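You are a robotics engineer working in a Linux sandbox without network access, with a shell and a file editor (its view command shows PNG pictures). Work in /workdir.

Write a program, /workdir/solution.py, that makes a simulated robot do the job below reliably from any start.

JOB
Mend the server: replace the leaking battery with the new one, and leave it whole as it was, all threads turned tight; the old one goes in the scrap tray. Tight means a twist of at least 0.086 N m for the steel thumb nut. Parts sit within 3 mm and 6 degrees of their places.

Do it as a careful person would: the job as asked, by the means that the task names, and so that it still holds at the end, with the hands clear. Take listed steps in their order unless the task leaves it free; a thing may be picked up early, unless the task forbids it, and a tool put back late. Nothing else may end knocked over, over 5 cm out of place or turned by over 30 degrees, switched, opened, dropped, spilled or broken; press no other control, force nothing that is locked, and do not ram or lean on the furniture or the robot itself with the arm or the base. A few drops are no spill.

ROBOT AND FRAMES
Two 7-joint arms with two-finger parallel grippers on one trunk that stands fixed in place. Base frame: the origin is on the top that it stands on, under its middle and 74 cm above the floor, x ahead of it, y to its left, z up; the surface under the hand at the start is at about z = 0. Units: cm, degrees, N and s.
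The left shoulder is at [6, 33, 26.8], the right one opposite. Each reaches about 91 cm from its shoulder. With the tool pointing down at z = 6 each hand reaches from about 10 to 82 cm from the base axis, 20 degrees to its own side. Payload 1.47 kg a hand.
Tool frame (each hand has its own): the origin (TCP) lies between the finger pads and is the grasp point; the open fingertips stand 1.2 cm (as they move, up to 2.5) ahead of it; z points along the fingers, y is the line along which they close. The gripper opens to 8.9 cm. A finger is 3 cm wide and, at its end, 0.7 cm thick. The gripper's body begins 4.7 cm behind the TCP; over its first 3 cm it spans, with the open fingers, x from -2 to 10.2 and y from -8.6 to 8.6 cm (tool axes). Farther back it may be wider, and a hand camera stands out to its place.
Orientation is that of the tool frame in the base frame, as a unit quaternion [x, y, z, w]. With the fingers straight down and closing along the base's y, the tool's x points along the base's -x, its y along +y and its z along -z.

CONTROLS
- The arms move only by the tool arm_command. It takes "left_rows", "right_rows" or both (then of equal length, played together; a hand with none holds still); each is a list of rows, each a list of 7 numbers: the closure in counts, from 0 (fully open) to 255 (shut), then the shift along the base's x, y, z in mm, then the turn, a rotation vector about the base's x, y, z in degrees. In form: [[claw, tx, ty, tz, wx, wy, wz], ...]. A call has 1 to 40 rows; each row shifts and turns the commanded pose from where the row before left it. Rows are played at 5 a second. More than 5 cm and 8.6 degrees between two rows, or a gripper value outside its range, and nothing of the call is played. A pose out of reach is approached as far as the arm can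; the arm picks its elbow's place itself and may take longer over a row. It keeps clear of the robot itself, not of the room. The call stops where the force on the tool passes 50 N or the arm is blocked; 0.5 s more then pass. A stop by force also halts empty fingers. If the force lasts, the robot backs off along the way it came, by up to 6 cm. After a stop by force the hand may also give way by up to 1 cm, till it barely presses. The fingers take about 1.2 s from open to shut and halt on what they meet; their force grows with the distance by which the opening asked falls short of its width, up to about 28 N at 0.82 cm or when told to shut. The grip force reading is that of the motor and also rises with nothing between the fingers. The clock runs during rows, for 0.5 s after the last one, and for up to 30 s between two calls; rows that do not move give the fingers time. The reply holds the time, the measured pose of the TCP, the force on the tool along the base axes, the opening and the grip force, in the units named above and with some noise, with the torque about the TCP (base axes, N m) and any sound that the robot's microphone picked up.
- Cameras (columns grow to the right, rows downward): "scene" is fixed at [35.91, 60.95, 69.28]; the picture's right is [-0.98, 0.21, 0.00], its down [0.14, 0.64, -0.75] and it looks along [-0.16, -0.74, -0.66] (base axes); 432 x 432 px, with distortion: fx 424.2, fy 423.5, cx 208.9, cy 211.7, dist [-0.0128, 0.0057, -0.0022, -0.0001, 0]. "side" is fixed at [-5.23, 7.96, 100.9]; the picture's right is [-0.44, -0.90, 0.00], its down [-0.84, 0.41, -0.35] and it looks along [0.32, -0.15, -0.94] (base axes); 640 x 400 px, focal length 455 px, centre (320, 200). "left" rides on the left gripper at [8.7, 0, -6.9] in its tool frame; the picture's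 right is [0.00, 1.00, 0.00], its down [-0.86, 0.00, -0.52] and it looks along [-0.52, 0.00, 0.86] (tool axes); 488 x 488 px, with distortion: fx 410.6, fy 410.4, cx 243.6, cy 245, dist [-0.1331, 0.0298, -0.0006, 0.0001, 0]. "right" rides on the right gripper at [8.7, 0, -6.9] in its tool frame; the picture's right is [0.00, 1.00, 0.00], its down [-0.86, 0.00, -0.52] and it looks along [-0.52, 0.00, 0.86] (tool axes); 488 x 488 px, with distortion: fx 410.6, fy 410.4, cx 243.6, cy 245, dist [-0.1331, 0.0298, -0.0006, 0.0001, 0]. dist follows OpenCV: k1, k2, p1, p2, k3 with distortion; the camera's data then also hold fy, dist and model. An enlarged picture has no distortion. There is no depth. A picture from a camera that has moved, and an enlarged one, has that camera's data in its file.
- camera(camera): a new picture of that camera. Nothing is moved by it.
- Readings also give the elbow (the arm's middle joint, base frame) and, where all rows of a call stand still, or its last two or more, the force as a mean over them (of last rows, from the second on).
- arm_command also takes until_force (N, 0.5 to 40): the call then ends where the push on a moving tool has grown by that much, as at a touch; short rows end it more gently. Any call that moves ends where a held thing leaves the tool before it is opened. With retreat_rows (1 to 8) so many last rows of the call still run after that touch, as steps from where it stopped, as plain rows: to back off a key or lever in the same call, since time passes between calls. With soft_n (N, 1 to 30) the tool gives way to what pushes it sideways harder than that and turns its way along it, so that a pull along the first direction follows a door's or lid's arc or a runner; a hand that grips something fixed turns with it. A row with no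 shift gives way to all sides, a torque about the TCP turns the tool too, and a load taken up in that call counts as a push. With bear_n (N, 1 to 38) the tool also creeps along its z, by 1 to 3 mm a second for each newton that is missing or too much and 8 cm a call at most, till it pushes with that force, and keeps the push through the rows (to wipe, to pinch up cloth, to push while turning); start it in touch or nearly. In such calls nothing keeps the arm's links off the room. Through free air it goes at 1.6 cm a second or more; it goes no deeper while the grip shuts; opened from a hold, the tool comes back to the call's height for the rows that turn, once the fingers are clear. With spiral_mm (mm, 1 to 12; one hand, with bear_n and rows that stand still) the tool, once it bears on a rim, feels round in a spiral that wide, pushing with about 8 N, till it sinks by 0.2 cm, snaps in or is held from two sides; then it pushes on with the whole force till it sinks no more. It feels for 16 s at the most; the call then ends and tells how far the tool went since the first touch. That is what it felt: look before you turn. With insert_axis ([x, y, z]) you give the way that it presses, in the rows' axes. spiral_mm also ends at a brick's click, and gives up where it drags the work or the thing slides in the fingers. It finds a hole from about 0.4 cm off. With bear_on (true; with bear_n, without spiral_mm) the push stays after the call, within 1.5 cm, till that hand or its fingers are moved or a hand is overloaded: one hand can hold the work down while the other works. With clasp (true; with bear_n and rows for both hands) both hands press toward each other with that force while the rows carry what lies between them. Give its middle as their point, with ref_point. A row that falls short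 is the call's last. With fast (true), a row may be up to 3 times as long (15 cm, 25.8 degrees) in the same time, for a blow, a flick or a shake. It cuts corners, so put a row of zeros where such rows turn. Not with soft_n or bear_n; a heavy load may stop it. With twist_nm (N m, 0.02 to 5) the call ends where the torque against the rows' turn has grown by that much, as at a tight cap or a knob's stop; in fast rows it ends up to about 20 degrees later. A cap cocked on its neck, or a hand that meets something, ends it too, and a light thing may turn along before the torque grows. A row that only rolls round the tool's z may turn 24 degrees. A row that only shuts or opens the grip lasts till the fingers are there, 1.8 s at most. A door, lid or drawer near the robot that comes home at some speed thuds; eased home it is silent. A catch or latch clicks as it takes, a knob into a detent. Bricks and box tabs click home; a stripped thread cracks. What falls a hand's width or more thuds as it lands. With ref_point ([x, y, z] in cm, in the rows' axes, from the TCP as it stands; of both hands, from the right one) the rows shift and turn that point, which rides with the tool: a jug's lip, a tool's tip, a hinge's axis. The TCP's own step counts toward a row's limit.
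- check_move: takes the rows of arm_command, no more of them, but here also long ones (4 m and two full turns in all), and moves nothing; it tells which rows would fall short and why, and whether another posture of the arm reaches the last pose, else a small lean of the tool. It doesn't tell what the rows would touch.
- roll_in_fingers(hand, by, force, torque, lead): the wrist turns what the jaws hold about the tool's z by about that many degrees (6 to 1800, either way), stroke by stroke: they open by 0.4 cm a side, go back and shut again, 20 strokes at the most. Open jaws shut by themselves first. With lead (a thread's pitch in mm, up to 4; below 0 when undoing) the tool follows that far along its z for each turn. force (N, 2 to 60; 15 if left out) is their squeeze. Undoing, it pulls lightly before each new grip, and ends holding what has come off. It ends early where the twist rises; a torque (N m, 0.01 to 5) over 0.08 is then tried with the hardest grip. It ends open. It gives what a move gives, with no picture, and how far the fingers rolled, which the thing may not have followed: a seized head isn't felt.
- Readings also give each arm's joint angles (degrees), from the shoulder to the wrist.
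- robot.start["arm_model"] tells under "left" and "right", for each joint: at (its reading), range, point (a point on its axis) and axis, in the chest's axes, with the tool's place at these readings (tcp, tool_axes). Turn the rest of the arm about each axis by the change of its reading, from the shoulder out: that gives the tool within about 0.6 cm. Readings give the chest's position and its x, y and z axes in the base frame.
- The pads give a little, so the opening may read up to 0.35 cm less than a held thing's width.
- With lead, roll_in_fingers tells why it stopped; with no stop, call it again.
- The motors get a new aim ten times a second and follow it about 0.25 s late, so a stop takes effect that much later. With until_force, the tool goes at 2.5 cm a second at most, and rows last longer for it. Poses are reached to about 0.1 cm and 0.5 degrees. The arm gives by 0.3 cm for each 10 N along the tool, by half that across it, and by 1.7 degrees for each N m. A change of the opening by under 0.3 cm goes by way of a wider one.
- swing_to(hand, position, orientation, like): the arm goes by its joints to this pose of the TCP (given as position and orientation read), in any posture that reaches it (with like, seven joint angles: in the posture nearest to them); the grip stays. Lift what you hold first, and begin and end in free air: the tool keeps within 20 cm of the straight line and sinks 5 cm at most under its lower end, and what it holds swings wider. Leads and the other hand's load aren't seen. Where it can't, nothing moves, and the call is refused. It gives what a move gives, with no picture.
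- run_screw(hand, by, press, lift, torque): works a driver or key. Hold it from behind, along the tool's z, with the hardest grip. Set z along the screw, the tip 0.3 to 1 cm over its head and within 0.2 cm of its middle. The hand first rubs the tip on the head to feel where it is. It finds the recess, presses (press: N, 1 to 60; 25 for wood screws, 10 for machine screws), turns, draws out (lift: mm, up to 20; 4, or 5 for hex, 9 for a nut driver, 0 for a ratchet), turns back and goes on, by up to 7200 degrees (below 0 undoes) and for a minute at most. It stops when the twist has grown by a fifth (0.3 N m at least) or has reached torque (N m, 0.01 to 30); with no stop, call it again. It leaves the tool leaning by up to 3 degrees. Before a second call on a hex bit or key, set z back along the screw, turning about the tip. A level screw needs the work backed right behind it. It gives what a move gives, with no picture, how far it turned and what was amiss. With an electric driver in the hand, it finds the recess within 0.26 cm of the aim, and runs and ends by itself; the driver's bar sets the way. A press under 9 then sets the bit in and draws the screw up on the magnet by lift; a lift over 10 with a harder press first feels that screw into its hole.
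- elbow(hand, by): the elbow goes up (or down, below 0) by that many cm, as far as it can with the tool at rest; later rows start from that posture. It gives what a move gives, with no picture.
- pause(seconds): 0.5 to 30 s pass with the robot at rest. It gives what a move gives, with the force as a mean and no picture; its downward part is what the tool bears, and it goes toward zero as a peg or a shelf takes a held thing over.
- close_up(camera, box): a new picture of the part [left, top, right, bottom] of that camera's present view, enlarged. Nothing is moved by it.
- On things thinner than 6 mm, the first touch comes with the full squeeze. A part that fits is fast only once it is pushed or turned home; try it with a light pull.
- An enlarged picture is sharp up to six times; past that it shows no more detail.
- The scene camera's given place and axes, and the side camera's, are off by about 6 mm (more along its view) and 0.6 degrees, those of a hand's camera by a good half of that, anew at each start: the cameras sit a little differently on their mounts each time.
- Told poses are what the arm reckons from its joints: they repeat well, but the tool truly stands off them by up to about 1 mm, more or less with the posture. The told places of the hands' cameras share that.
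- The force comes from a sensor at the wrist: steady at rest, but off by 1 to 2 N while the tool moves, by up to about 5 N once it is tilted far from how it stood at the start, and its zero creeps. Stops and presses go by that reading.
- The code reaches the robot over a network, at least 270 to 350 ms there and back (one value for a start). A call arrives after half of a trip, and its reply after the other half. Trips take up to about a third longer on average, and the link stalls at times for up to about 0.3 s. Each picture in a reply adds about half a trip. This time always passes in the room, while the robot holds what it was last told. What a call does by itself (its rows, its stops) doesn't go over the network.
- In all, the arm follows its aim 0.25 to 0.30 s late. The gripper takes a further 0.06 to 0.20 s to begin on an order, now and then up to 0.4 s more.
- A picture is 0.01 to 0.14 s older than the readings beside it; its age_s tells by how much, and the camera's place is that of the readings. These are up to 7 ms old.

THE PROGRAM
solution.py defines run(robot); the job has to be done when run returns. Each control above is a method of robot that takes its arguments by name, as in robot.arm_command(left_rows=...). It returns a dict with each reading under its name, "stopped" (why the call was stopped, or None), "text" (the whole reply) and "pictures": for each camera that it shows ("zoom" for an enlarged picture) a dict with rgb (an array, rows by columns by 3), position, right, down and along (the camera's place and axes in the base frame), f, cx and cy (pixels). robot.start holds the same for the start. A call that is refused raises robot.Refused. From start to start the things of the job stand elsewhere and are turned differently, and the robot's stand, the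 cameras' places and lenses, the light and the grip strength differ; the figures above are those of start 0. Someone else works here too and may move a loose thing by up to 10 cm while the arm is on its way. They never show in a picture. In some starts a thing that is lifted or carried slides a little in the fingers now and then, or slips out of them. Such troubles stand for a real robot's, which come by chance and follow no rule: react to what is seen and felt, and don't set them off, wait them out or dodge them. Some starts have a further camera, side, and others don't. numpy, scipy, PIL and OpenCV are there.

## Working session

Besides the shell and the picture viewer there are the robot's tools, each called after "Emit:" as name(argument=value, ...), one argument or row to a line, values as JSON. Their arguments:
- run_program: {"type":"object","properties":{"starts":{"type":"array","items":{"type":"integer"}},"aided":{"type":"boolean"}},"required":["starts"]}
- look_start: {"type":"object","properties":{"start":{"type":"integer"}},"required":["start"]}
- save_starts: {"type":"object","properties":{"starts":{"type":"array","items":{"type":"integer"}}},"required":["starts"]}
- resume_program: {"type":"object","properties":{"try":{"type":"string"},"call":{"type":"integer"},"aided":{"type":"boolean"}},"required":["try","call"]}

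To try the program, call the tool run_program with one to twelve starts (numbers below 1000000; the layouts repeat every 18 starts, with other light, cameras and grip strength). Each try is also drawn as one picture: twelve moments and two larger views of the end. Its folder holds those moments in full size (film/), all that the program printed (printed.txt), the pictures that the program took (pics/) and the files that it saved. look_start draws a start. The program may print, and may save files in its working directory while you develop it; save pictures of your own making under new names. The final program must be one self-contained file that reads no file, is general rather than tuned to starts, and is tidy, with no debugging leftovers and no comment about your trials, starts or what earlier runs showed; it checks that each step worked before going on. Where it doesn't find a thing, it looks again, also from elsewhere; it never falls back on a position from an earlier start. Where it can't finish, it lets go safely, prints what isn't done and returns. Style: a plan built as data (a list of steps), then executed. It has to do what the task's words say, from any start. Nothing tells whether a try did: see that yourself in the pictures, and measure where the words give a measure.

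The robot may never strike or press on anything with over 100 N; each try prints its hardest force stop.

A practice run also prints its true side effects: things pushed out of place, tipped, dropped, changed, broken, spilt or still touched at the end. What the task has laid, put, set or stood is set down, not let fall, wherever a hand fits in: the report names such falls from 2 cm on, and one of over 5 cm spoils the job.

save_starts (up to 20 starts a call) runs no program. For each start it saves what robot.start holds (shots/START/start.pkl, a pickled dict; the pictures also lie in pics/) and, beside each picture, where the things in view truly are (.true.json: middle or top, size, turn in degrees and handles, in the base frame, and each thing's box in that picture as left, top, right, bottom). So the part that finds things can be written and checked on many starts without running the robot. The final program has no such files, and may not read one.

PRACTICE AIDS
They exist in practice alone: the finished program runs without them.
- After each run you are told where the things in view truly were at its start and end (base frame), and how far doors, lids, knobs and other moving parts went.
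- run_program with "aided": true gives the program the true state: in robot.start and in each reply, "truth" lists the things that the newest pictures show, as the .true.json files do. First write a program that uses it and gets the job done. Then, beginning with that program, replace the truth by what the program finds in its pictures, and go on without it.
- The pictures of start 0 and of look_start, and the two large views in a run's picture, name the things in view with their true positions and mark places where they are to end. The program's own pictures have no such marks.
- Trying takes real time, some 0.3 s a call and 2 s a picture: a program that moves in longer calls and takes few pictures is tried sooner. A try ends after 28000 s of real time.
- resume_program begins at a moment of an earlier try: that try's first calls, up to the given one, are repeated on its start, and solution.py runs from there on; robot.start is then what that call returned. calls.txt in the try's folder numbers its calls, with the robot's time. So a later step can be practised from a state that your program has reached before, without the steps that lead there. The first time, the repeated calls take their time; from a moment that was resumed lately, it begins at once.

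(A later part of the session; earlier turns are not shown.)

View /workdir/view/a.png

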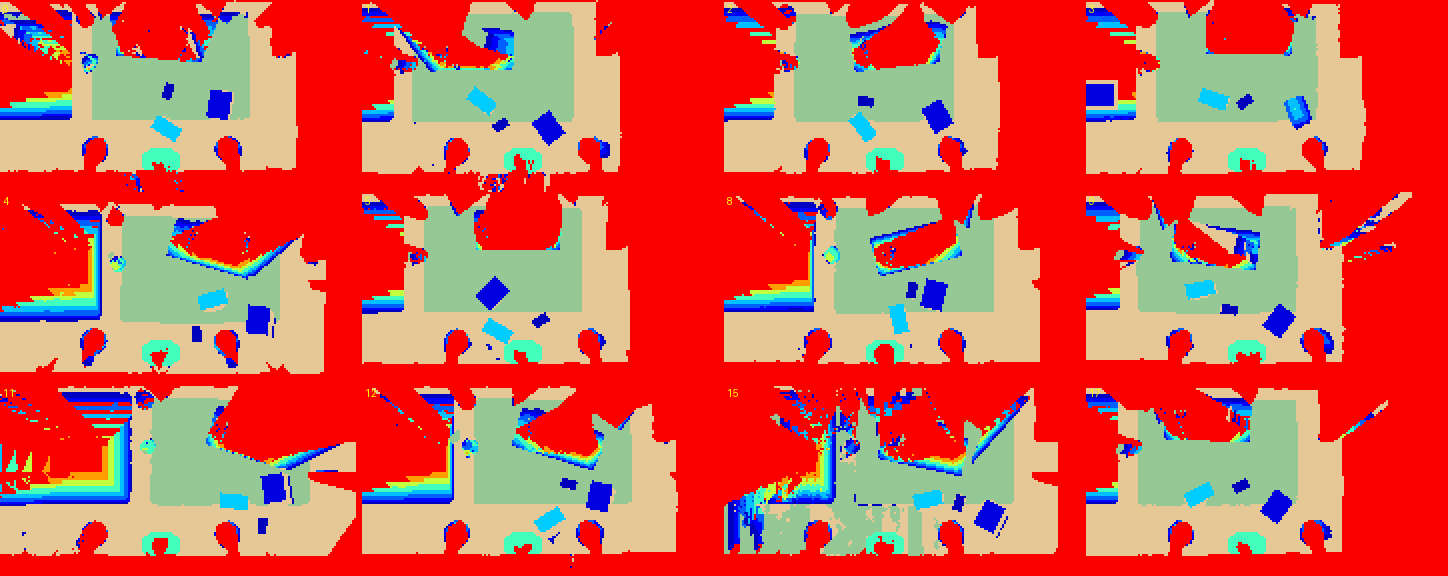

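```bash
cd /workdir/dev; ls; wc -l src/*; cat src/0_head.py src/1_geom.py src/2_shapes.py
```

```text
cal14.pkl
ed.py
kin.py
lib0.py
mk.sh
mont.py
old
rp.py
shim.py
sol.py
src
t1.py
t2.py
t3.py
t4.py
t5.py
t6.py
t7.py
util.py
v0.py
   24 src/0_head.py
   91 src/1_geom.py
  191 src/2_shapes.py
  227 src/3_see.py
  283 src/4_arm.py
  589 src/5_job.py
 1405 total
"""Replace the leaking battery of the server and build the server up again.

The server is a stack of parts on two rods, held down by two thumb nuts. Things are found by
their colours and then measured by laying their outlines on the hand cameras' pictures. PLAN, at
the end of this file, lists the steps; each one checks its result and is tried again if it fails.
Lengths are in cm and angles in degrees; a pose is a 4 x 4 matrix.
"""
import itertools
from collections import namedtuple
from functools import cached_property

import cv2
import numpy as np
from numpy.linalg import inv, norm
from scipy import ndimage
from scipy.spatial.transform import Rotation

UP = np.array([0.0, 0.0, 1.0])


class Setback(Exception):
    """A step did not work out and has to be tried again."""


# ---------------------------------------------------------------------------- geometry

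def frame(rotation=None, origin=(0, 0, 0)):
    pose = np.eye(4)
    pose[:3, 3] = origin
    if rotation is not None:
        pose[:3, :3] = rotation
    return pose


def shift(x=0.0, y=0.0, z=0.0):
    return frame(origin=(x, y, z))


def twist(step):
    """The pose for a shift and a rotation vector, six numbers in all."""
    return frame(cv2.Rodrigues(np.radians(np.asarray(step[3:], float)))[0], step[:3])


def untwist(pose):
    return np.r_[pose[:3, 3], Rotation.from_matrix(pose[:3, :3]).as_rotvec(degrees=True)]


def upright(x, y, z, yaw):
    """A level pose, or a stack of them if arrays are given."""
    cos, sin = np.cos(np.radians(yaw)), np.sin(np.radians(yaw))
    cells = np.broadcast_arrays(cos, -sin, 0, x, sin, cos, 0, y, 0, 0, 1, z, 0, 0, 0, 1)
    return np.stack(cells, -1).reshape(*cells[0].shape, 4, 4)


def spin(yaw):
    return upright(0, 0, 0, yaw)


def hanging(x, y, z, yaw):
    """The tool with its fingers straight down and its camera toward yaw."""
    return upright(x, y, z, yaw) @ np.diag([1.0, -1.0, -1.0, 1.0])


def apply(poses, points):
    """The points as moved by a pose, or by each of a stack of poses."""
    return np.asarray(points, float) @ poses[..., :3, :3].swapaxes(-1, -2) + poses[..., None, :3, 3]


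def yaw_of(poses):
    return np.degrees(np.arctan2(poses[..., 1, 0], poses[..., 0, 0]))


def wrap(angle):
    return (angle + 180) % 360 - 180


def at_height(pose, z):
    return shift(z=z - pose[2, 3]) @ pose


def gap(a, b):
    """Shift and rotation vector, in base axes, that lead from pose a to pose b."""
    return untwist(frame(b[:3, :3] @ a[:3, :3].T, b[:3, 3] - a[:3, 3]))


def stepped(pose, step):
    return frame(twist(step)[:3, :3] @ pose[:3, :3], pose[:3, 3] + step[:3])


def near(a, b, distance, angle):
    step = gap(a, b)
    return norm(step[:3]) <= distance and norm(step[3:]) <= angle


def span(low, high, pitch):
    return np.linspace(low, high, int(np.ceil(abs(high - low) / pitch - 1e-6)) + 1)


def around(reach, pitch):
    count = int(np.ceil(reach / pitch - 1e-6))
    return np.arange(-count, count + 1) * pitch


def grid(*axes):
    return np.stack(np.meshgrid(*axes, indexing="ij"), -1).reshape(-1, len(axes)).astype(float)


def sample(image, pixels):
    """The image's values at pixels of any shape, zero outside of it."""
    flat = pixels.reshape(-1, 2).astype(np.float32)
    padded = np.r_[flat, np.zeros((1024 - len(flat) % 1024, 2), np.float32)].reshape(-1, 1024, 2)
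    values = cv2.remap(image, padded, None, cv2.INTER_LINEAR).reshape(-1, *image.shape[2:])
    return values[:len(flat)].reshape(pixels.shape[:-1] + image.shape[2:])


# ---------------------------------------------------------------------------- the things

ROD_X = 5.5
ROD_TOP = 8.7
THREAD_LEAD = 0.08
THREAD_LENGTH = 0.49
EDGE_PITCH = 0.25


class Prism:
    """An upright convex prism. One without height is a mark on a surface, such as a hole."""

    def __init__(self, outline, low, high, weight=1.0):
        self.outline, self.low, self.high, self.weight = np.array(outline, float), low, high, weight
        self.corners = np.array([(*corner, z) for corner in self.outline for z in (low, high)])
        sides = np.roll(self.outline, -1, 0) - self.outline
        lengths = norm(sides, axis=1)
        along = np.c_[sides / lengths[:, None], np.zeros(len(sides))]
        out = np.cross(along, UP)
        self.normals = np.r_[out, [UP, -UP]]
        self.offsets = np.r_[(out[:, :2] * self.outline).sum(1), high, -low]
        rims = [(high, UP), (low, -UP)] if high > low else [(high, UP)]
        edges = []
        for i, corner in enumerate(self.outline):
            count = int(np.ceil(lengths[i] / EDGE_PITCH))
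            share = weight * np.sqrt(lengths[i] / count / EDGE_PITCH)
            for (z, cap), t in itertools.product(rims, (np.arange(count) + 0.5) / count):
                edges.append([*(corner + t * sides[i]), z, *along[i], *cap,
                              *(out[i] if high > low else -cap), share])
            count = int((high - low) / EDGE_PITCH + 0.3)
            for t in (np.arange(count) + 0.5) / max(count, 1):
                edges.append([*corner, low + t * (high - low), *UP, *out[i - 1], *out[i], weight])
        # Each row: a point on an edge, its direction, the normals of its two faces, a weight.
        self.edges = np.array(edges if weight else []).reshape(-1, 13)

    def moved(self, offset):
        return Prism(self.outline + offset[:2], self.low + offset[2], self.high + offset[2],
                     self.weight)

    def hides(self, points, eye):
        """Which of the points lie behind this prism, as seen from the eye."""
        if self.high <= self.low:
            return np.zeros(len(points), bool)
        room = self.offsets - 0.02 - points @ self.normals.T
        rate = (eye - points) @ self.normals.T
        reach = room / np.where(np.abs(rate) < 1e-9, 1e-9, rate)
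        enter = np.where(rate <= -1e-9, reach, 0).max(1).clip(0)
        leave = np.where(rate > -1e-9, reach, 1).min(1).clip(None, 1)
        return enter < leave


def slab(length, width, low, high, x=0.0, y=0.0, weight=1.0):
    corners = np.array([(-1, -1), (1, -1), (1, 1), (-1, 1)]) * (length / 2, width / 2)
    return Prism(corners + (x, y), low, high, weight)


def post(radius, low, high, x=0.0, weight=1.0):
    angles = np.linspace(0, 2 * np.pi, 20, endpoint=False)
    return Prism(radius * np.c_[np.cos(angles), np.sin(angles)] + (x, 0), low, high, weight)


def at_rods(radius, low, high, weight=1.0):
    return [post(radius, low, high, x, weight) for x in (-ROD_X, ROD_X)]


def field(length, width, z, hole=(0, 0), x=0.0, y=0.0):
    """Points that fill a level rectangle but for a hole in its middle."""
    pitch = min(0.4, length / 6)
    points = grid(span(-length / 2, length / 2, pitch), span(-width / 2, width / 2, pitch), [z])
    return points[(2 * np.abs(points[:, :2]) >= hole).any(1)] + (x, y, 0)


def fingertip(opening):
    """How far the fingertips stand ahead of the TCP."""
    return np.sqrt(5.5 ** 2 - (opening / 2 - 0.9) ** 2) - 3.0


class Kind:
    """The build of a thing, in a frame at the middle of its underside.

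    patches are (colour, points) pairs to find it by. The fingers close on the given width with
    their tips at the point hold, at one of the given turns. On its way down into the server it
    first meets its guides at the height entry over its seat.
    """

    def __init__(self, prisms, patches, width=0.0, hold=(0, 0, 0), turns=(0, 180), entry=0.0):
        self.prisms, self.patches, self.width, self.entry = prisms, patches, width, entry
        self.grips = [hanging(*hold[:2], hold[2] + fingertip(width), turn) for turn in turns]
        self.round = len(self.grips) > 2
        self.size = np.ptp(np.concatenate([prism.corners for prism in prisms]), axis=0)
        self.footprint = grid(*(span(-side / 2, side / 2, 1.0) for side in self.size[:2]), [0])


BASE = Kind(
    [slab(13.2, 6.4, 0.9, 1), slab(13.2, 6.4, 0, 0.9, weight=0.2),
     *at_rods(0.25, 1, 8.3), *at_rods(0.14, 8.55, ROD_TOP),
     *(slab(7.6, 0.2, 1, 1.65, y=y) for y in (-2.05, 2.05)),
     *(slab(0.2, 4.3, 1, 1.65, x=x) for x in (-3.7, 3.7))],
    [("grey", field(12.6, 5.8, 1, (8.2, 4.9))), ("dark", field(7.5, 4.2, 1.4, (7.3, 4))),
     ("not grey", field(15.6, 8.8, 1, (14, 7.2)))])
OLD_BATTERY = Kind(
    [slab(7, 3.7, 0, 1.88)],
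    [("blue", field(0.8, 3, 1.9, (9, 1.4), x=2.8)), ("brown", field(4.6, 3, 1.9, x=-0.8)),
     ("not blue", field(9, 5.7, 1.9, (8, 4.7)))],
    width=3.7, hold=(0, 0, 0.95), entry=0.7)
NEW_BATTERY = Kind(
    [slab(7, 3.7, 0, 1.88), slab(4.3, 2.12, 1.9, 1.9)],
    [("blue", field(6.4, 3.1, 1.9, (4.9, 2.7))), ("pale", field(3.6, 1.4, 1.9)),
     ("not blue", field(9, 5.7, 1.9, (8, 4.7)))],
    width=3.7, hold=(0, 0, 0.95), entry=0.7)
CLAMP = Kind(
    [slab(10.2, 1.8, 2.1, 2.8), *at_rods(0.5, 0, 2.8, 0.5), *at_rods(0.31, 2.8, 2.8),
     *(slab(0.6, 1.8, 0, 2.1, x=x, weight=0.3) for x in (-4.7, 4.7))],
    [("orange", field(11, 1.2, 2.8)), ("not orange", field(14, 4, 2.8, (12.8, 2.8)))],
    width=1.8, hold=(0, 0, 2.05), entry=7.7)
MAIN_BOARD = Kind(
    [slab(12.2, 5.6, 0.4, 0.56), *at_rods(0.54, 0, 2.2), *at_rods(0.31, 2.2, 2.2),
     slab(2.95, 3, 0.56, 2, y=0.8, weight=0.5),
     *(slab(1.5, 1.7, 0.56, 1.9, x=x, y=-1.95, weight=0.5) for x in (-3, -1.2, 2.65))],
    [("green", field(11.6, 5, 0.56, (8.2, 9))), ("green", field(8, 2.6, 0.56, (4, 9), y=1.2)),
     ("not green", field(14.6, 8, 0.56, (13, 6.4)))],
    width=3.0, hold=(0, 0.8, 0.8), turns=(-90, 90), entry=4.9)
DRIVE_BOARD = Kind(
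    [slab(12.2, 4, 0.2, 0.36), *at_rods(0.54, 0, 1.6), *at_rods(0.31, 1.6, 1.6),
     slab(7.2, 2.2, 0.36, 1.33)],
    [("purple", field(11.6, 3.4, 0.36, (7.8, 2.9))), ("dark", field(6.6, 1.6, 1.3)),
     ("not purple", field(14.6, 6.4, 0.36, (13, 4.8)))],
    width=2.2, hold=(0, 0, 0.5), entry=2.7)
COVER = Kind(
    [slab(13.2, 6.4, 0, 6.8), slab(3.94, 1.16, 8.75, 9.48), *at_rods(0.31, 6.8, 6.8),
     *(slab(0.55, 1.16, 6.8, 8.75, x=x, weight=0.5) for x in (-1.45, 1.45))],
    [("pale", field(12.4, 5.6, 6.8, (6, 3.6))), ("dark", field(3.2, 0.5, 9.3)),
     ("not pale", field(16, 9.2, 6.8, (14.2, 7.4)))],
    width=1.2, hold=(0, 0, 7.8), entry=1.1)
NUT = Kind(
    [post(1.08, 0, 1.3, weight=0.4), post(1.08, 1.3, 1.3), post(0.29, 1.3, 1.3)],
    [("grey", field(1.4, 1.4, 1.3, (0.9, 0.9))), ("dim", field(0.2, 0.2, 1.3)),
     ("not grey", field(3.6, 3.6, 1.3, (2.8, 2.8)))],
    width=2.15, hold=(0, 0, 0.32), turns=range(0, 360, 45), entry=0.9)
TRAY = Kind(
    [slab(13, 10, 0, 3), slab(12, 9, 3, 3, weight=0.3)],
    [("red", field(12.4, 9.4, 2.5, (8, 5))), ("not red", field(16, 13, 2.5, (14, 11)))])

# Patches that tell front from back: the window, the side without ports, the label's longer line.
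FRONT_MARKS = {
    COVER: ("dark", grid(span(-3.8, 3.8, 0.4), [-3.2], span(3.6, 4.6, 0.3))),
    MAIN_BOARD: ("green", field(6.2, 1.0, 1.9, (5, 9), y=1.6)),
    NEW_BATTERY: ("dim", grid([*span(-1.7, -1.1, 0.06), *span(1.1, 1.7, 0.06)],
                              span(-0.65, -0.25, 0.1), [1.9])),
}


class Part:
    """A thing of the job. While it sits in the server, its pose follows the server's."""

    def __init__(self, name, kind, seat=None):
        self.name, self.kind, self.seat = name, kind, seat
        self.seated = [prism.moved(seat[:3, 3]) for prism in kind.prisms] if seat is not None else []
        self.place, self.host, self.stack = None, None, []
        self.lost, self.undone = False, 0.0

    @property
    def pose(self):
        if self.host:
            return self.host.pose @ self.seat @ shift(z=self.undone)
        return self.place

    @property
    def prisms(self):
        return self.kind.prisms + [prism for part in self.stack for prism in part.seated]

    @property
    def height(self):
        return max(prism.high for prism in self.prisms)

    @property
    def face(self):
        """The kind of the part that shows from above, and its pose in this thing's frame."""
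        wide = [part for part in self.stack if part.kind.size[0] > 2 * ROD_X]
        return (wide[-1].kind, wide[-1].seat) if wide else (self.kind, np.eye(4))

    def join(self, host):
        self.host = host
        host.stack.append(self)

    def leave(self):
        if self.host:
            self.host.stack.remove(self)
            self.place, self.host = self.pose, None
```

```bash
cd /workdir/dev; cat src/3_see.py src/4_arm.py
```

```text
# ---------------------------------------------------------------------------- seeing

FAINT_EDGE = 0.05
ON_BENCH = (1, 1, 0.03, 0.1, 0.1, 5)
MOUNT_SLACK = (0.4, 0.4, 0.4, 0.4, 0.4, 0.4)

# Colours by greenness, warmth and lightness, all three on a log scale.
COLOURS = {
    "mat": lambda g, w, light: (abs(g - 0.16) < 0.08) & (abs(w - 0.03) < 0.1) & (light > 3.7),
    "wood": lambda g, w, light: (abs(g - 0.115) < 0.065) & (abs(w - 0.31) < 0.15) & (light > 4.2),
    "pale": lambda g, w, light: (abs(g - 0.02) < 0.055) & (abs(w - 0.03) < 0.11) & (light > 4.75),
    "grey": lambda g, w, light: (abs(g - 0.02) < 0.055) & (abs(w - 0.03) < 0.11) & (light > 4.1),
    "dark": lambda g, w, light: light < 4.45,
    "dim": lambda g, w, light: cv2.morphologyEx(light, cv2.MORPH_BLACKHAT, np.ones((21, 21))) > 0.1,
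    "purple": lambda g, w, light: (g < -0.07) & (w < 0.08),
    "green": lambda g, w, light: (g > 0.21) & (w < 0.05) & (w > -g),
    "orange": lambda g, w, light: (w > 0.18) & (g < 0.12 * w) & (g > -0.28 * w),
    "brown": lambda g, w, light: (w > 0.14) & (g > 0),
    "red": lambda g, w, light: (w > 0.22) & (g < -0.22 * w),
    "blue": lambda g, w, light: (w < -0.11) & (abs(g) < -0.55 * w),
}


class View:
    """One picture with its camera. Screens are clouds of points round what hides a part of it."""

    def __init__(self, picture, mount=np.eye(4)):
        self.rgb = np.asarray(picture["rgb"], np.float32)
        axes = np.array([picture["right"], picture["down"], picture["along"]], float).T
        self.told = frame(Rotation.from_matrix(axes).as_matrix(), picture["position"])
        self.mount = mount
        self.focal = np.array([picture["f"], picture.get("fy", picture["f"])], float)
        self.centre = np.array([picture["cx"], picture["cy"]], float)
        self.lens = np.array(picture.get("dist", np.zeros(5)), float)
        self.clear = np.pad(np.ones(np.subtract(self.rgb.shape[:2], 6), np.float32), 3)

    @property
    def pose(self):
        return self.told @ self.mount

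    @cached_property
    def tone(self):
        return np.log(cv2.GaussianBlur(self.rgb, (0, 0), 0.7) + 60)

    @cached_property
    def grain(self):
        """At each pixel, the normal of the edge there with its angle doubled; zero off edges."""
        dx, dy = (cv2.Sobel(self.tone, -1, *order) / 8 for order in ((1, 0), (0, 1)))
        doubled = np.dstack([(dx * dx - dy * dy).sum(2), 2 * (dx * dy).sum(2)])
        strength = (dx * dx + dy * dy).sum(2, keepdims=True)
        return cv2.GaussianBlur(doubled / (strength + FAINT_EDGE ** 2), (0, 0), 1.2)

    def colour(self, name):
        if name.startswith("not "):
            return 1 - self.colour(name[4:])
        red, green, blue = cv2.split(np.log(cv2.GaussianBlur(self.rgb, (0, 0), 1.2) + 10))
        mask = COLOURS[name](green - (red + blue) / 2, (red - blue) / 2, (red + green + blue) / 3)
        return mask.astype(np.float32)

    def project(self, points, pose=None):
        pose = self.pose if pose is None else pose
        local = (points - pose[:3, 3]) @ pose[:3, :3]
        depth = np.maximum(local[..., 2], 1e-3)
        x, y = (local[..., 0] / depth).clip(-9, 9), (local[..., 1] / depth).clip(-9, 9)
        k1, k2, p1, p2, k3 = self.lens
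        r2 = np.minimum(x * x + y * y, 1.2)
        radial = 1 + r2 * (k1 + r2 * (k2 + r2 * k3))
        bent = np.stack([x * radial + 2 * p1 * x * y + p2 * (r2 + 2 * x * x),
                         y * radial + 2 * p2 * x * y + p1 * (r2 + 2 * y * y)], -1)
        return self.centre + self.focal * bent

    def mask(self, corners, margin):
        """Rule out the pixels covered by a convex body right in front of the camera."""
        hull = cv2.convexHull(self.project(corners).round().astype(np.int32))
        cv2.fillConvexPoly(self.clear, hull, 0)
        cv2.polylines(self.clear, [hull], True, 0, 2 * margin)

    def shows(self, points, bodies=()):
        """Which points are in the picture and behind none of the (pose, prisms) pairs."""
        shown = sample(self.clear, self.project(points)) > 0.99
        for pose, prisms in bodies:
            local, eye = apply(inv(pose), points), (inv(pose) @ self.pose)[:3, 3]
            for prism in prisms:
                shown[shown] = ~prism.hides(local[shown], eye)
        return shown

    def outline(self, pose, prisms, others=()):
        """Points on a shape's outlines (in its frame), their weights, pixels and normals."""
        edges = np.concatenate([prism.edges for prism in prisms])
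        sight = (inv(pose) @ self.pose)[:3, 3] - edges[:, :3]
        sight /= norm(sight, axis=1)[:, None]
        turning = (sight * edges[:, 6:9]).sum(1) * (sight * edges[:, 9:12]).sum(1) < 0
        edges = edges[turning & (np.abs((sight * edges[:, 3:6]).sum(1)) < 0.96)]
        edges = edges[self.shows(apply(pose, edges[:, :3]), [(pose, prisms), *others])]
        pixels = self.project(apply(pose, edges[:, :3]))
        along = self.project(apply(pose, edges[:, :3] + 0.01 * edges[:, 3:6])) - pixels
        along /= norm(along, axis=1)[:, None] + 1e-12
        return edges[:, :3], edges[:, 12], pixels, along[:, ::-1] * (1, -1)

    def nearest_edges(self, pixels, normals, reach):
        """For each pixel, the likeliest edge along its normal, and how clear that edge is."""
        offsets = around(reach + 1.5, 0.5)
        line = pixels[:, None] + offsets[:, None] * normals[:, None]
        line = line.clip(2, np.array(self.rgb.shape[1::-1]) - 3.0)
        sideways = (normals[:, ::-1] * (1, -1))[:, None]
        profile = sum(sample(self.tone, line + step * sideways) for step in (-1.3, 0, 1.3)) / 3
        slope = norm(profile[:, 2:] - profile[:, :-2], axis=2)
        before, here, after, offsets = slope[:, :-2], slope[:, 1:-1], slope[:, 2:], offsets[2:-2]
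        clarity = ((here >= before) & (here > after)) * here ** 2 / (here ** 2 + FAINT_EDGE ** 2)
        best = (clarity * here ** 0.3 * np.exp(-1.5 * (offsets / reach) ** 2)).argmax(1)
        at = np.arange(len(best)), best
        bend = np.minimum(before[at] - 2 * here[at] + after[at], -1e-9)
        offset = offsets[best] + (0.25 * (before[at] - after[at]) / bend).clip(-0.25, 0.25)
        return pixels + offset[:, None] * normals, clarity[at]


def sightings(views, thing, centre, radius):
    """Upright poses near the centre at which the views show the thing's colours, best first."""
    kind, seat = thing.face
    pitch = min(0.5, kind.size[0] / 12)
    steps = around(radius + kind.size[0], pitch)
    plane = grid(steps + centre[0], steps + centre[1], [seat[2, 3]]).reshape(len(steps), -1, 3)
    charts = []
    for colour, points in kind.patches:
        hits, looks = 0, 1e-3
        for view in views:
            layers = np.dstack([view.colour(colour) * view.clear, view.clear])
            seen = sample(layers, view.project(plane + UP * points[0, 2]))
            hits, looks = hits + seen[..., 0], looks + seen[..., 1]
        charts.append(hits / looks)
    best, best_yaw = np.zeros(plane.shape[:2]), np.zeros(plane.shape[:2])
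    for yaw in [0] if kind.round else range(0, 360, 6):
        score = 1
        for chart, (_, points) in zip(charts, kind.patches):
            cells = np.round(apply(spin(yaw), points)[:, :2] / pitch).astype(int)
            half = np.abs(cells).max()
            kernel = np.zeros((2 * half + 1, 2 * half + 1), np.float32)
            np.add.at(kernel, tuple((cells + half).T), 1 / len(cells))
            score = score * cv2.filter2D(chart, -1, kernel, borderType=cv2.BORDER_CONSTANT)
        best_yaw[score > best] = yaw
        best = np.maximum(best, score)
    peaks = np.argwhere((best == ndimage.maximum_filter(best, 13)) & (best > 0.06))
    peaks = sorted(map(tuple, peaks), key=lambda cell: -best[cell])[:4]
    return [upright(*plane[cell][:2], 0, best_yaw[cell]) for cell in peaks]


def best_trial(views, prisms, pose, trials, others=()):
    """Of some trial poses close to the given one, that which has most edges under its outlines."""
    trials, score = np.array(trials), 0
    for view in views:
        points, weights, _, normals = view.outline(pose, prisms, others)
        x, y = normals.T
        grain = sample(view.grain, view.project(apply(trials, points)))
        score = score + (grain * np.c_[x * x - y * y, 2 * x * y]).sum(2) @ weights
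    return trials[score.argmax()]


def fit(views, prisms, pose, slack, others=(), pivot=np.eye(4), reaches=(5, 4, 3, 2, 2)):
    """Lay a shape's outlines on the edges in the views; gives its pose and the share that agrees.

    slack is how far each of the six freedoms about the pivot may stray. With six more numbers,
    the mount of the views' camera is solved for as well.
    """
    home, unpivot, slack = pose @ pivot, inv(pivot), np.array(slack, float)
    state = np.r_[np.zeros(6), untwist(views[0].mount)][:len(slack)]

    def placed(trial):
        for view in views if len(trial) > 6 else ():
            view.mount = twist(trial[6:])
        return home @ twist(trial[:6]) @ unpivot

    def misses(trial_pose):
        return np.concatenate([((view.project(apply(trial_pose, points)) - found) * normals).sum(1)
                               for view, points, found, normals in matches])

    for reach in reaches:
        matches, weights, clarity = [], [], []
        for view in views:
            points, weight, pixels, normals = view.outline(pose, prisms, others)
            found, clear = view.nearest_edges(pixels, normals, reach)
            matches.append((view, points, found, normals))
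            weights, clarity = np.r_[weights, weight], np.r_[clarity, clear]
        if len(weights) < 20:
            return pose, 0.0
        miss = misses(pose)
        rates = np.array([misses(placed(state + nudge)) - miss
                          for nudge in np.eye(len(state)) * 1e-3]).T / 1e-3
        change = np.zeros(len(state))
        for tolerance in (0.6 * reach, 0.4 * reach, 0.3 * reach, 0.3 * reach):
            trust = weights * clarity / (1 + ((miss + rates @ change) / tolerance) ** 2) ** 2
            change = -np.linalg.solve(rates.T * trust @ rates + np.diag(slack ** -2.0),
                                      rates.T @ (trust * miss) + state / slack ** 2)
        state = state + change
        pose = placed(state)
    agreement = np.sqrt(clarity) * np.exp(-((miss + rates @ change) / 1.3) ** 2)
    bearing = weights * rates[:, :2].T ** 2
    return pose, (bearing @ agreement / bearing.sum(1)).min()


def match(views, thing, pose, reach=0.8):
    """The exact pose of a thing that stands about there, and the share of it that agrees."""
    pitch = 3.5 * min(norm(view.pose[:3, 3] - pose[:3, 3]) / view.focal[0] for view in views)
    turns = [0] if thing.kind.round else around(6, np.degrees(2 * pitch / thing.kind.size[0]))
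    nudges = grid(around(reach, pitch), around(reach, pitch), [0], turns)
    pose = best_trial(views, thing.prisms, pose, pose @ upright(*nudges.T))
    return fit(views, thing.prisms, pose, ON_BENCH)


def colour_share(views, thing, pose, patch, unseen):
    """How much of a patch on a thing at this pose has its colour; unseen if it is out of sight."""
    colour, points = patch
    points, bodies = apply(pose @ thing.face[1], points), [(pose, thing.prisms)]
    seen = np.concatenate([sample(view.colour(colour), view.project(points[view.shows(points, bodies)]))
                           for view in views])
    return seen.mean() if len(seen) > len(points) / 6 else unseen


def likeness(views, thing, pose):
    return colour_share(views, thing, pose, thing.face[0].patches[0], 0.0)


def faces_backward(views, thing, pose):
    mark = FRONT_MARKS.get(thing.face[0])
    return bool(mark) and (colour_share(views, thing, pose @ spin(180), mark, 0.35)
                           > colour_share(views, thing, pose, mark, 0.35) + 0.2)


# ---------------------------------------------------------------------------- moving

WIDE_OPEN = 8.9
HIGH = 33.0
MAX_ROWS = 40
UPPER_ARM, FOREARM = 29.8, 35.1
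WRIST_OUT, WRIST_UP = 7.6, -2.1
PARKED = np.array([15, -5, 0, 50, 0, 40, 0])


def finger_corners(opening):
    """Corners of convex pieces that enclose the fingers, in the tool's frame."""
    tip, inner = fingertip(opening), opening / 2
    levels = [grid((-half, half), (inner, inner + thickness), [tip - back])
              for half, thickness, back in ((1.3, 0.8, 0), (1.6, 1.6, 3.5), (1.8, 3.2, 6))]
    return [np.r_[lower, upper] * (1, side, 1)
            for side in (-1, 1) for lower, upper in zip(levels, levels[1:])]


def hand_points(opening):
    """Points on the underside of the fingers, the gripper's body and the camera."""
    body = grid(span(-3, 3, 3), span(-opening / 2 - 4.2, opening / 2 + 4.2, 3), [-4.5])
    return np.concatenate([*finger_corners(opening), body, grid((5.5, 8, 10.5), (-2, 0, 2), [-4.7])])


class Arm:
    """One arm: its readings, the pose it was last sent to (aim), and what its fingers hold."""

    def __init__(self, robot, side):
        self.robot, self.side = robot, side
        self.model = {key: np.array(value) for key, value in robot.start["arm_model"][side].items()}
        self.chest = shift(*robot.start["chest position"])
        self.base = apply(self.chest, self.model["point"])[0, :2]
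        self.inward = -np.sign(self.base[1])
        self.read(robot.start)
        self.aim, self.sightings = self.tool, 1
        self.camera = inv(self.tool) @ View(robot.start["pictures"][side]).told
        self.mount, self.calibrated = np.eye(4), False
        self.closure, self.parked = 0, False
        self.load, self.held = None, None

    def read(self, reply):
        def reading(name):
            return np.array(reply[f"{self.side}_{name}"], float)

        self.tool = frame(Rotation.from_quat(reading("orientation")).as_matrix(), reading("position"))
        self.joints, self.opening = reading("joint angles"), float(reading("gripper_width"))
        self.force, self.torque = reading("contact_force"), reading("torque")
        return reply

    def forward(self, joints):
        """The tool's pose at these joint angles, and the joints' places and axes."""
        pose, places, axes = self.chest, [], []
        for point, axis, angle in zip(self.model["point"], self.model["axis"],
                                      joints - self.model["at"]):
            places.append(apply(pose, [point])[0])
            axes.append(pose[:3, :3] @ axis)
            pose = pose @ twist([*point, *axis / norm(axis) * angle]) @ shift(*-point)
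        tool = pose @ frame(self.model["tool_axes"].T, self.model["tcp"])
        return tool, np.array(places), np.array(axes)

    def posture(self, pose, joints):
        """Joint angles near the given ones that reach the pose, with the forearm's roll kept."""
        joints = np.array(joints, float)
        for _ in range(60):
            tool, places, axes = self.forward(joints)
            miss = gap(tool, pose) * np.repeat([1, np.radians(20)], 3)
            rates = np.r_[np.cross(axes, tool[:3, 3] - places).T, 20 * axes.T]
            rates[:, 4] = 0
            change = np.degrees(rates.T @ np.linalg.solve(rates @ rates.T + 0.5 * np.eye(6), miss))
            joints += change / max(1, np.abs(change).max() / 10)
        return joints

    def swing(self, pose, joints):
        reply = self.read(self.robot.swing_to(
            hand=self.side, position=pose[:3, 3].tolist(), like=[float(a) for a in joints],
            orientation=Rotation.from_matrix(pose[:3, :3]).as_quat().tolist()))
        self.aim, self.sightings, self.parked = self.tool, 1, False
        if reply["stopped"]:
            raise Setback(f"the {self.side} arm met something")

    def park(self):
        """Raise the arm out of the other one's way."""
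        if not self.parked:
            self.swing(self.forward(PARKED)[0], PARKED)
            self.parked = True

    def rows(self, poses):
        steps = map(gap, [self.aim, *poses], poses)
        return {f"{self.side}_rows": [[self.closure, *np.r_[10 * step[:3], step[3:]].round(4).tolist()]
                                      for step in steps]}

    def play(self, poses, **stops):
        """Pass through the poses, one to a row; True if one of the given stops ended it."""
        for first in range(0, len(poses), MAX_ROWS):
            batch = poses[first:first + MAX_ROWS]
            reply = self.read(self.robot.arm_command(**self.rows(batch), **stops))
            short = not reply["stopped"] and not near(self.tool, batch[-1], 0.6, 4)
            if reply["stopped"] or short or "out of reach" in reply["text"]:
                self.aim, self.sightings = self.tool, 1
            else:
                self.aim = batch[-1]
            if self.load:
                self.load.place = self.tool @ self.held
                if self.opening < self.load.kind.width / 2:
                    part, self.load = self.load, None
                    part.lost = True
                    raise Setback(f"the {part.name} slipped out of the fingers")
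            if short or reply["stopped"] and not stops:
                raise Setback(f"the {self.side} arm did not get there")
            if reply["stopped"]:
                return True
        return False

    def line(self, *poses, pace=3.5):
        """Poses, a row apart, along straight lines from the aim through the given ones."""
        path = []
        for start, end in zip([self.aim, *poses], poses):
            step = gap(start, end)
            count = int(max(norm(step[:3]) / pace, norm(step[3:]) / 8.2)) + 1
            path += [stepped(start, step * (i + 1) / count) for i in range(count)]
        return path

    def go(self, *poses, pace=3.5, **stops):
        return self.play(self.line(*poses, pace=pace), **stops)

    def settle(self, pose):
        """Come to rest at a pose in free air, learning where the arm is truly being sent."""
        for _ in range(3):
            self.go(pose, pose, pace=1.5)
            miss = gap(self.aim, self.tool)
            self.sightings += 1
            self.aim = stepped(self.aim, miss / min(self.sightings, 3))
            if norm(miss[:2]) < 0.06 and norm(miss[3:]) < 0.4:
                break
        self.go(pose)

    def roll(self, opening, angle, rise=0.0, **stops):
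        """Set the fingers, then turn the tool about its own axis, anticlockwise from above."""
        self.set_fingers(opening)
        turns = shift(z=rise) @ self.aim @ spin(-span(0, angle, 23.9))
        return self.play([self.aim, *turns], **stops)

    def set_fingers(self, opening):
        """The opening for the rows to come."""
        self.closure = int(np.clip(round((8.98 - opening) / 0.0355), 0, 255)) if opening else 255

    def fingers(self, opening):
        self.set_fingers(opening)
        self.play([self.aim])

    def reaches(self, path):
        path = path[:-1][::len(path) // MAX_ROWS + 1] + path[-1:]
        return "fall short" not in self.robot.check_move(**self.rows(path[-MAX_ROWS:]))["text"]

    def picture(self):
        """A view from the hand's camera with the fingers ruled out."""
        view = View(self.robot.camera(camera=self.side)["pictures"][self.side], self.mount)
        self.tool = view.told @ inv(self.camera)
        for corners in finger_corners(self.opening):
            view.mask(apply(self.tool, corners), 3 if self.calibrated else 20)
        return view


class Stance:
    """An arm with its wrist one way round: plain reaches far, flipped reaches close to its base.

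    A pose is given by its radius and bearing from the arm's base, its height, and the turn of the
    hand from the middle of the wrist's range.
    """

    def __init__(self, arm, flipped):
        self.arm, self.flipped = arm, flipped
        self.nearest = 14.0 if flipped else 23.5
        self.balks = []

    def polar(self, poses):
        x, y = poses[..., 0, 3] - self.arm.base[0], poses[..., 1, 3] - self.arm.base[1]
        bearing = np.degrees(np.arctan2(y, x))
        turn = wrap(yaw_of(poses) - bearing - 180 * self.flipped)
        return np.hypot(x, y), bearing, poses[..., 2, 3], turn

    def pose(self, radius, bearing, height, turn):
        return (upright(*self.arm.base, 0, bearing)
                @ hanging(radius, 0, height, turn + 180 * self.flipped))

    @property
    def gate(self):
        """A pose high over the middle of the bench, where the arm has room to change posture."""
        return self.pose(39, 45 * self.arm.inward, HIGH, 0)

    def swing(self, pose):
        """Take up this stance at the pose, with the elbow up."""
        shoulder = self.polar(pose)[1] * self.arm.inward
        guess = ([shoulder + 15, 15, -25, 80, -165, -85, 0] if self.flipped
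                 else [shoulder, 0, 0, 100, 0, 80, 0])
        self.arm.swing(pose, self.arm.posture(pose, guess))

    def strain(self, poses, right_limit):
        """Zero for poses that the arm reaches with ease, infinite for those out of its reach."""
        radius, bearing, height, turn = self.polar(poses)
        out, up = radius + (WRIST_OUT if self.flipped else -WRIST_OUT), height + WRIST_UP
        stretch, bearing = np.hypot(out, up), np.radians(bearing)
        bend = (UPPER_ARM ** 2 + stretch ** 2 - FOREARM ** 2) / (2 * UPPER_ARM * stretch)
        elbow = UPPER_ARM * np.cos(np.arctan2(up, out) + np.arccos(np.clip(bend, -1, 1)))
        heading = np.stack([np.cos(bearing), np.sin(bearing)], -1)
        past_trunk = self.arm.base + heading * np.clip(-heading @ self.arm.base, 0, out)[..., None]
        margins = np.array([(radius - self.nearest) / 5, (62.5 - stretch) / 6, (156 - abs(turn)) / 25,
                            self.arm.base[1] + elbow * heading[..., 1] - right_limit,
                            (norm(past_trunk, axis=-1) - 10) / 4])
        strain = np.where(margins.min(0) < 0, np.inf, ((1 - margins).clip(0) ** 2).sum(0))
        for balk in self.balks:
            alike = ((norm(poses[..., :2, 3] - balk[:2, 3], axis=-1) < 4)
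                     & (abs(wrap(yaw_of(poses) - yaw_of(balk))) < 30))
            strain = strain + 10 * alike
        return strain

    def route(self, start, end):
        """Poses at height zero that lead from one place to another, round the arm's own base."""
        first, last = np.array(self.polar(start)), np.array(self.polar(end))
        turning = abs(last[3] - first[3])
        least = self.nearest + 7 if turning > 25 else min(first[0], last[0], self.nearest + 7)
        length = norm(end[:2, 3] - start[:2, 3])
        count = int(max(length / 3, abs((last - first)[[1, 3]].sum()) / 8)) + 1
        _, bearings, _, turns = np.linspace(first, last, count + 1).T
        radii = norm(np.linspace(start[:2, 3], end[:2, 3], count + 1) - self.arm.base, axis=1)
        path = self.pose(np.maximum(radii, least), bearings, 0, turns)
        return np.array([at_height(start, 0), *path, at_height(end, 0)])


class Bench:
    """How high the things that are no part of the job may stand over each square cm of the bench.

    A column is free from the lowest level up at which a camera has looked through it at bare bench.
    """

    CORNER, CELLS, LEVELS = np.array([-15, -100]), (96, 181), np.array([0, 2, 4, 7, 10, 14, 18, 23])
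    UNSEEN = 28.0

    def __init__(self, arms):
        self.places = grid(*map(np.arange, self.CELLS)).reshape(*self.CELLS, 2) + self.CORNER
        self.heights = np.full(self.CELLS, self.UNSEEN)
        self.mat = np.zeros(self.CELLS, bool)
        self.trunk = 14.0 * (norm(self.places / (7, 10), axis=2) < 1)
        self.columns = 40.0 * sum(norm(self.places - arm.base, axis=2) < 5.5 for arm in arms)

    def carve(self, view):
        mat = view.colour("mat")
        bare = cv2.blur(np.dstack([np.maximum(mat, view.colour("wood")), mat])
                        * view.clear[..., None], (9, 9))
        for level in self.LEVELS:
            pixels = view.project(np.dstack([self.places, np.full(self.CELLS, level)]))
            free = sample(bare, pixels) > 0.85
            self.heights[free[..., 0] & (self.heights > level)] = level
            if level == 0:
                self.mat |= free[..., 1]

    def under(self, thing, margin):
        local = (self.places - thing.pose[:2, 3]) @ thing.pose[:2, :2]
        return (np.abs(local) < thing.kind.size[:2] / 2 + margin).all(2)

    def relief(self, things):
        """The heights with the given things added."""
        return np.max([self.heights, self.trunk,
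                       *(thing.height * self.under(thing, 0.5) for thing in things)], axis=0)

    def lookup(self, chart, points):
        cells = np.round(points[..., :2] - self.CORNER).astype(int).clip(0, np.subtract(self.CELLS, 1))
        return chart[cells[..., 0], cells[..., 1]]

    def overlap(self, relief, poses, points, margin):
        """How deep the points dip into the relief, widened by the margin, at each pose."""
        points = apply(poses, points)
        widened = ndimage.maximum_filter(relief, 2 * margin + 1)
        return (self.lookup(widened, points) - points[..., 2]).max(-1)

    @property
    def right_limit(self):
        """The y up to which there is surely room for an elbow: its own shoulder, or the mat's end."""
        ahead = self.mat[(self.places[:, 0, 0] > 15) & (self.places[:, 0, 0] < 45)]
        return self.places[0, ahead.sum(0) > 8, 1].min(initial=-36.5)
```

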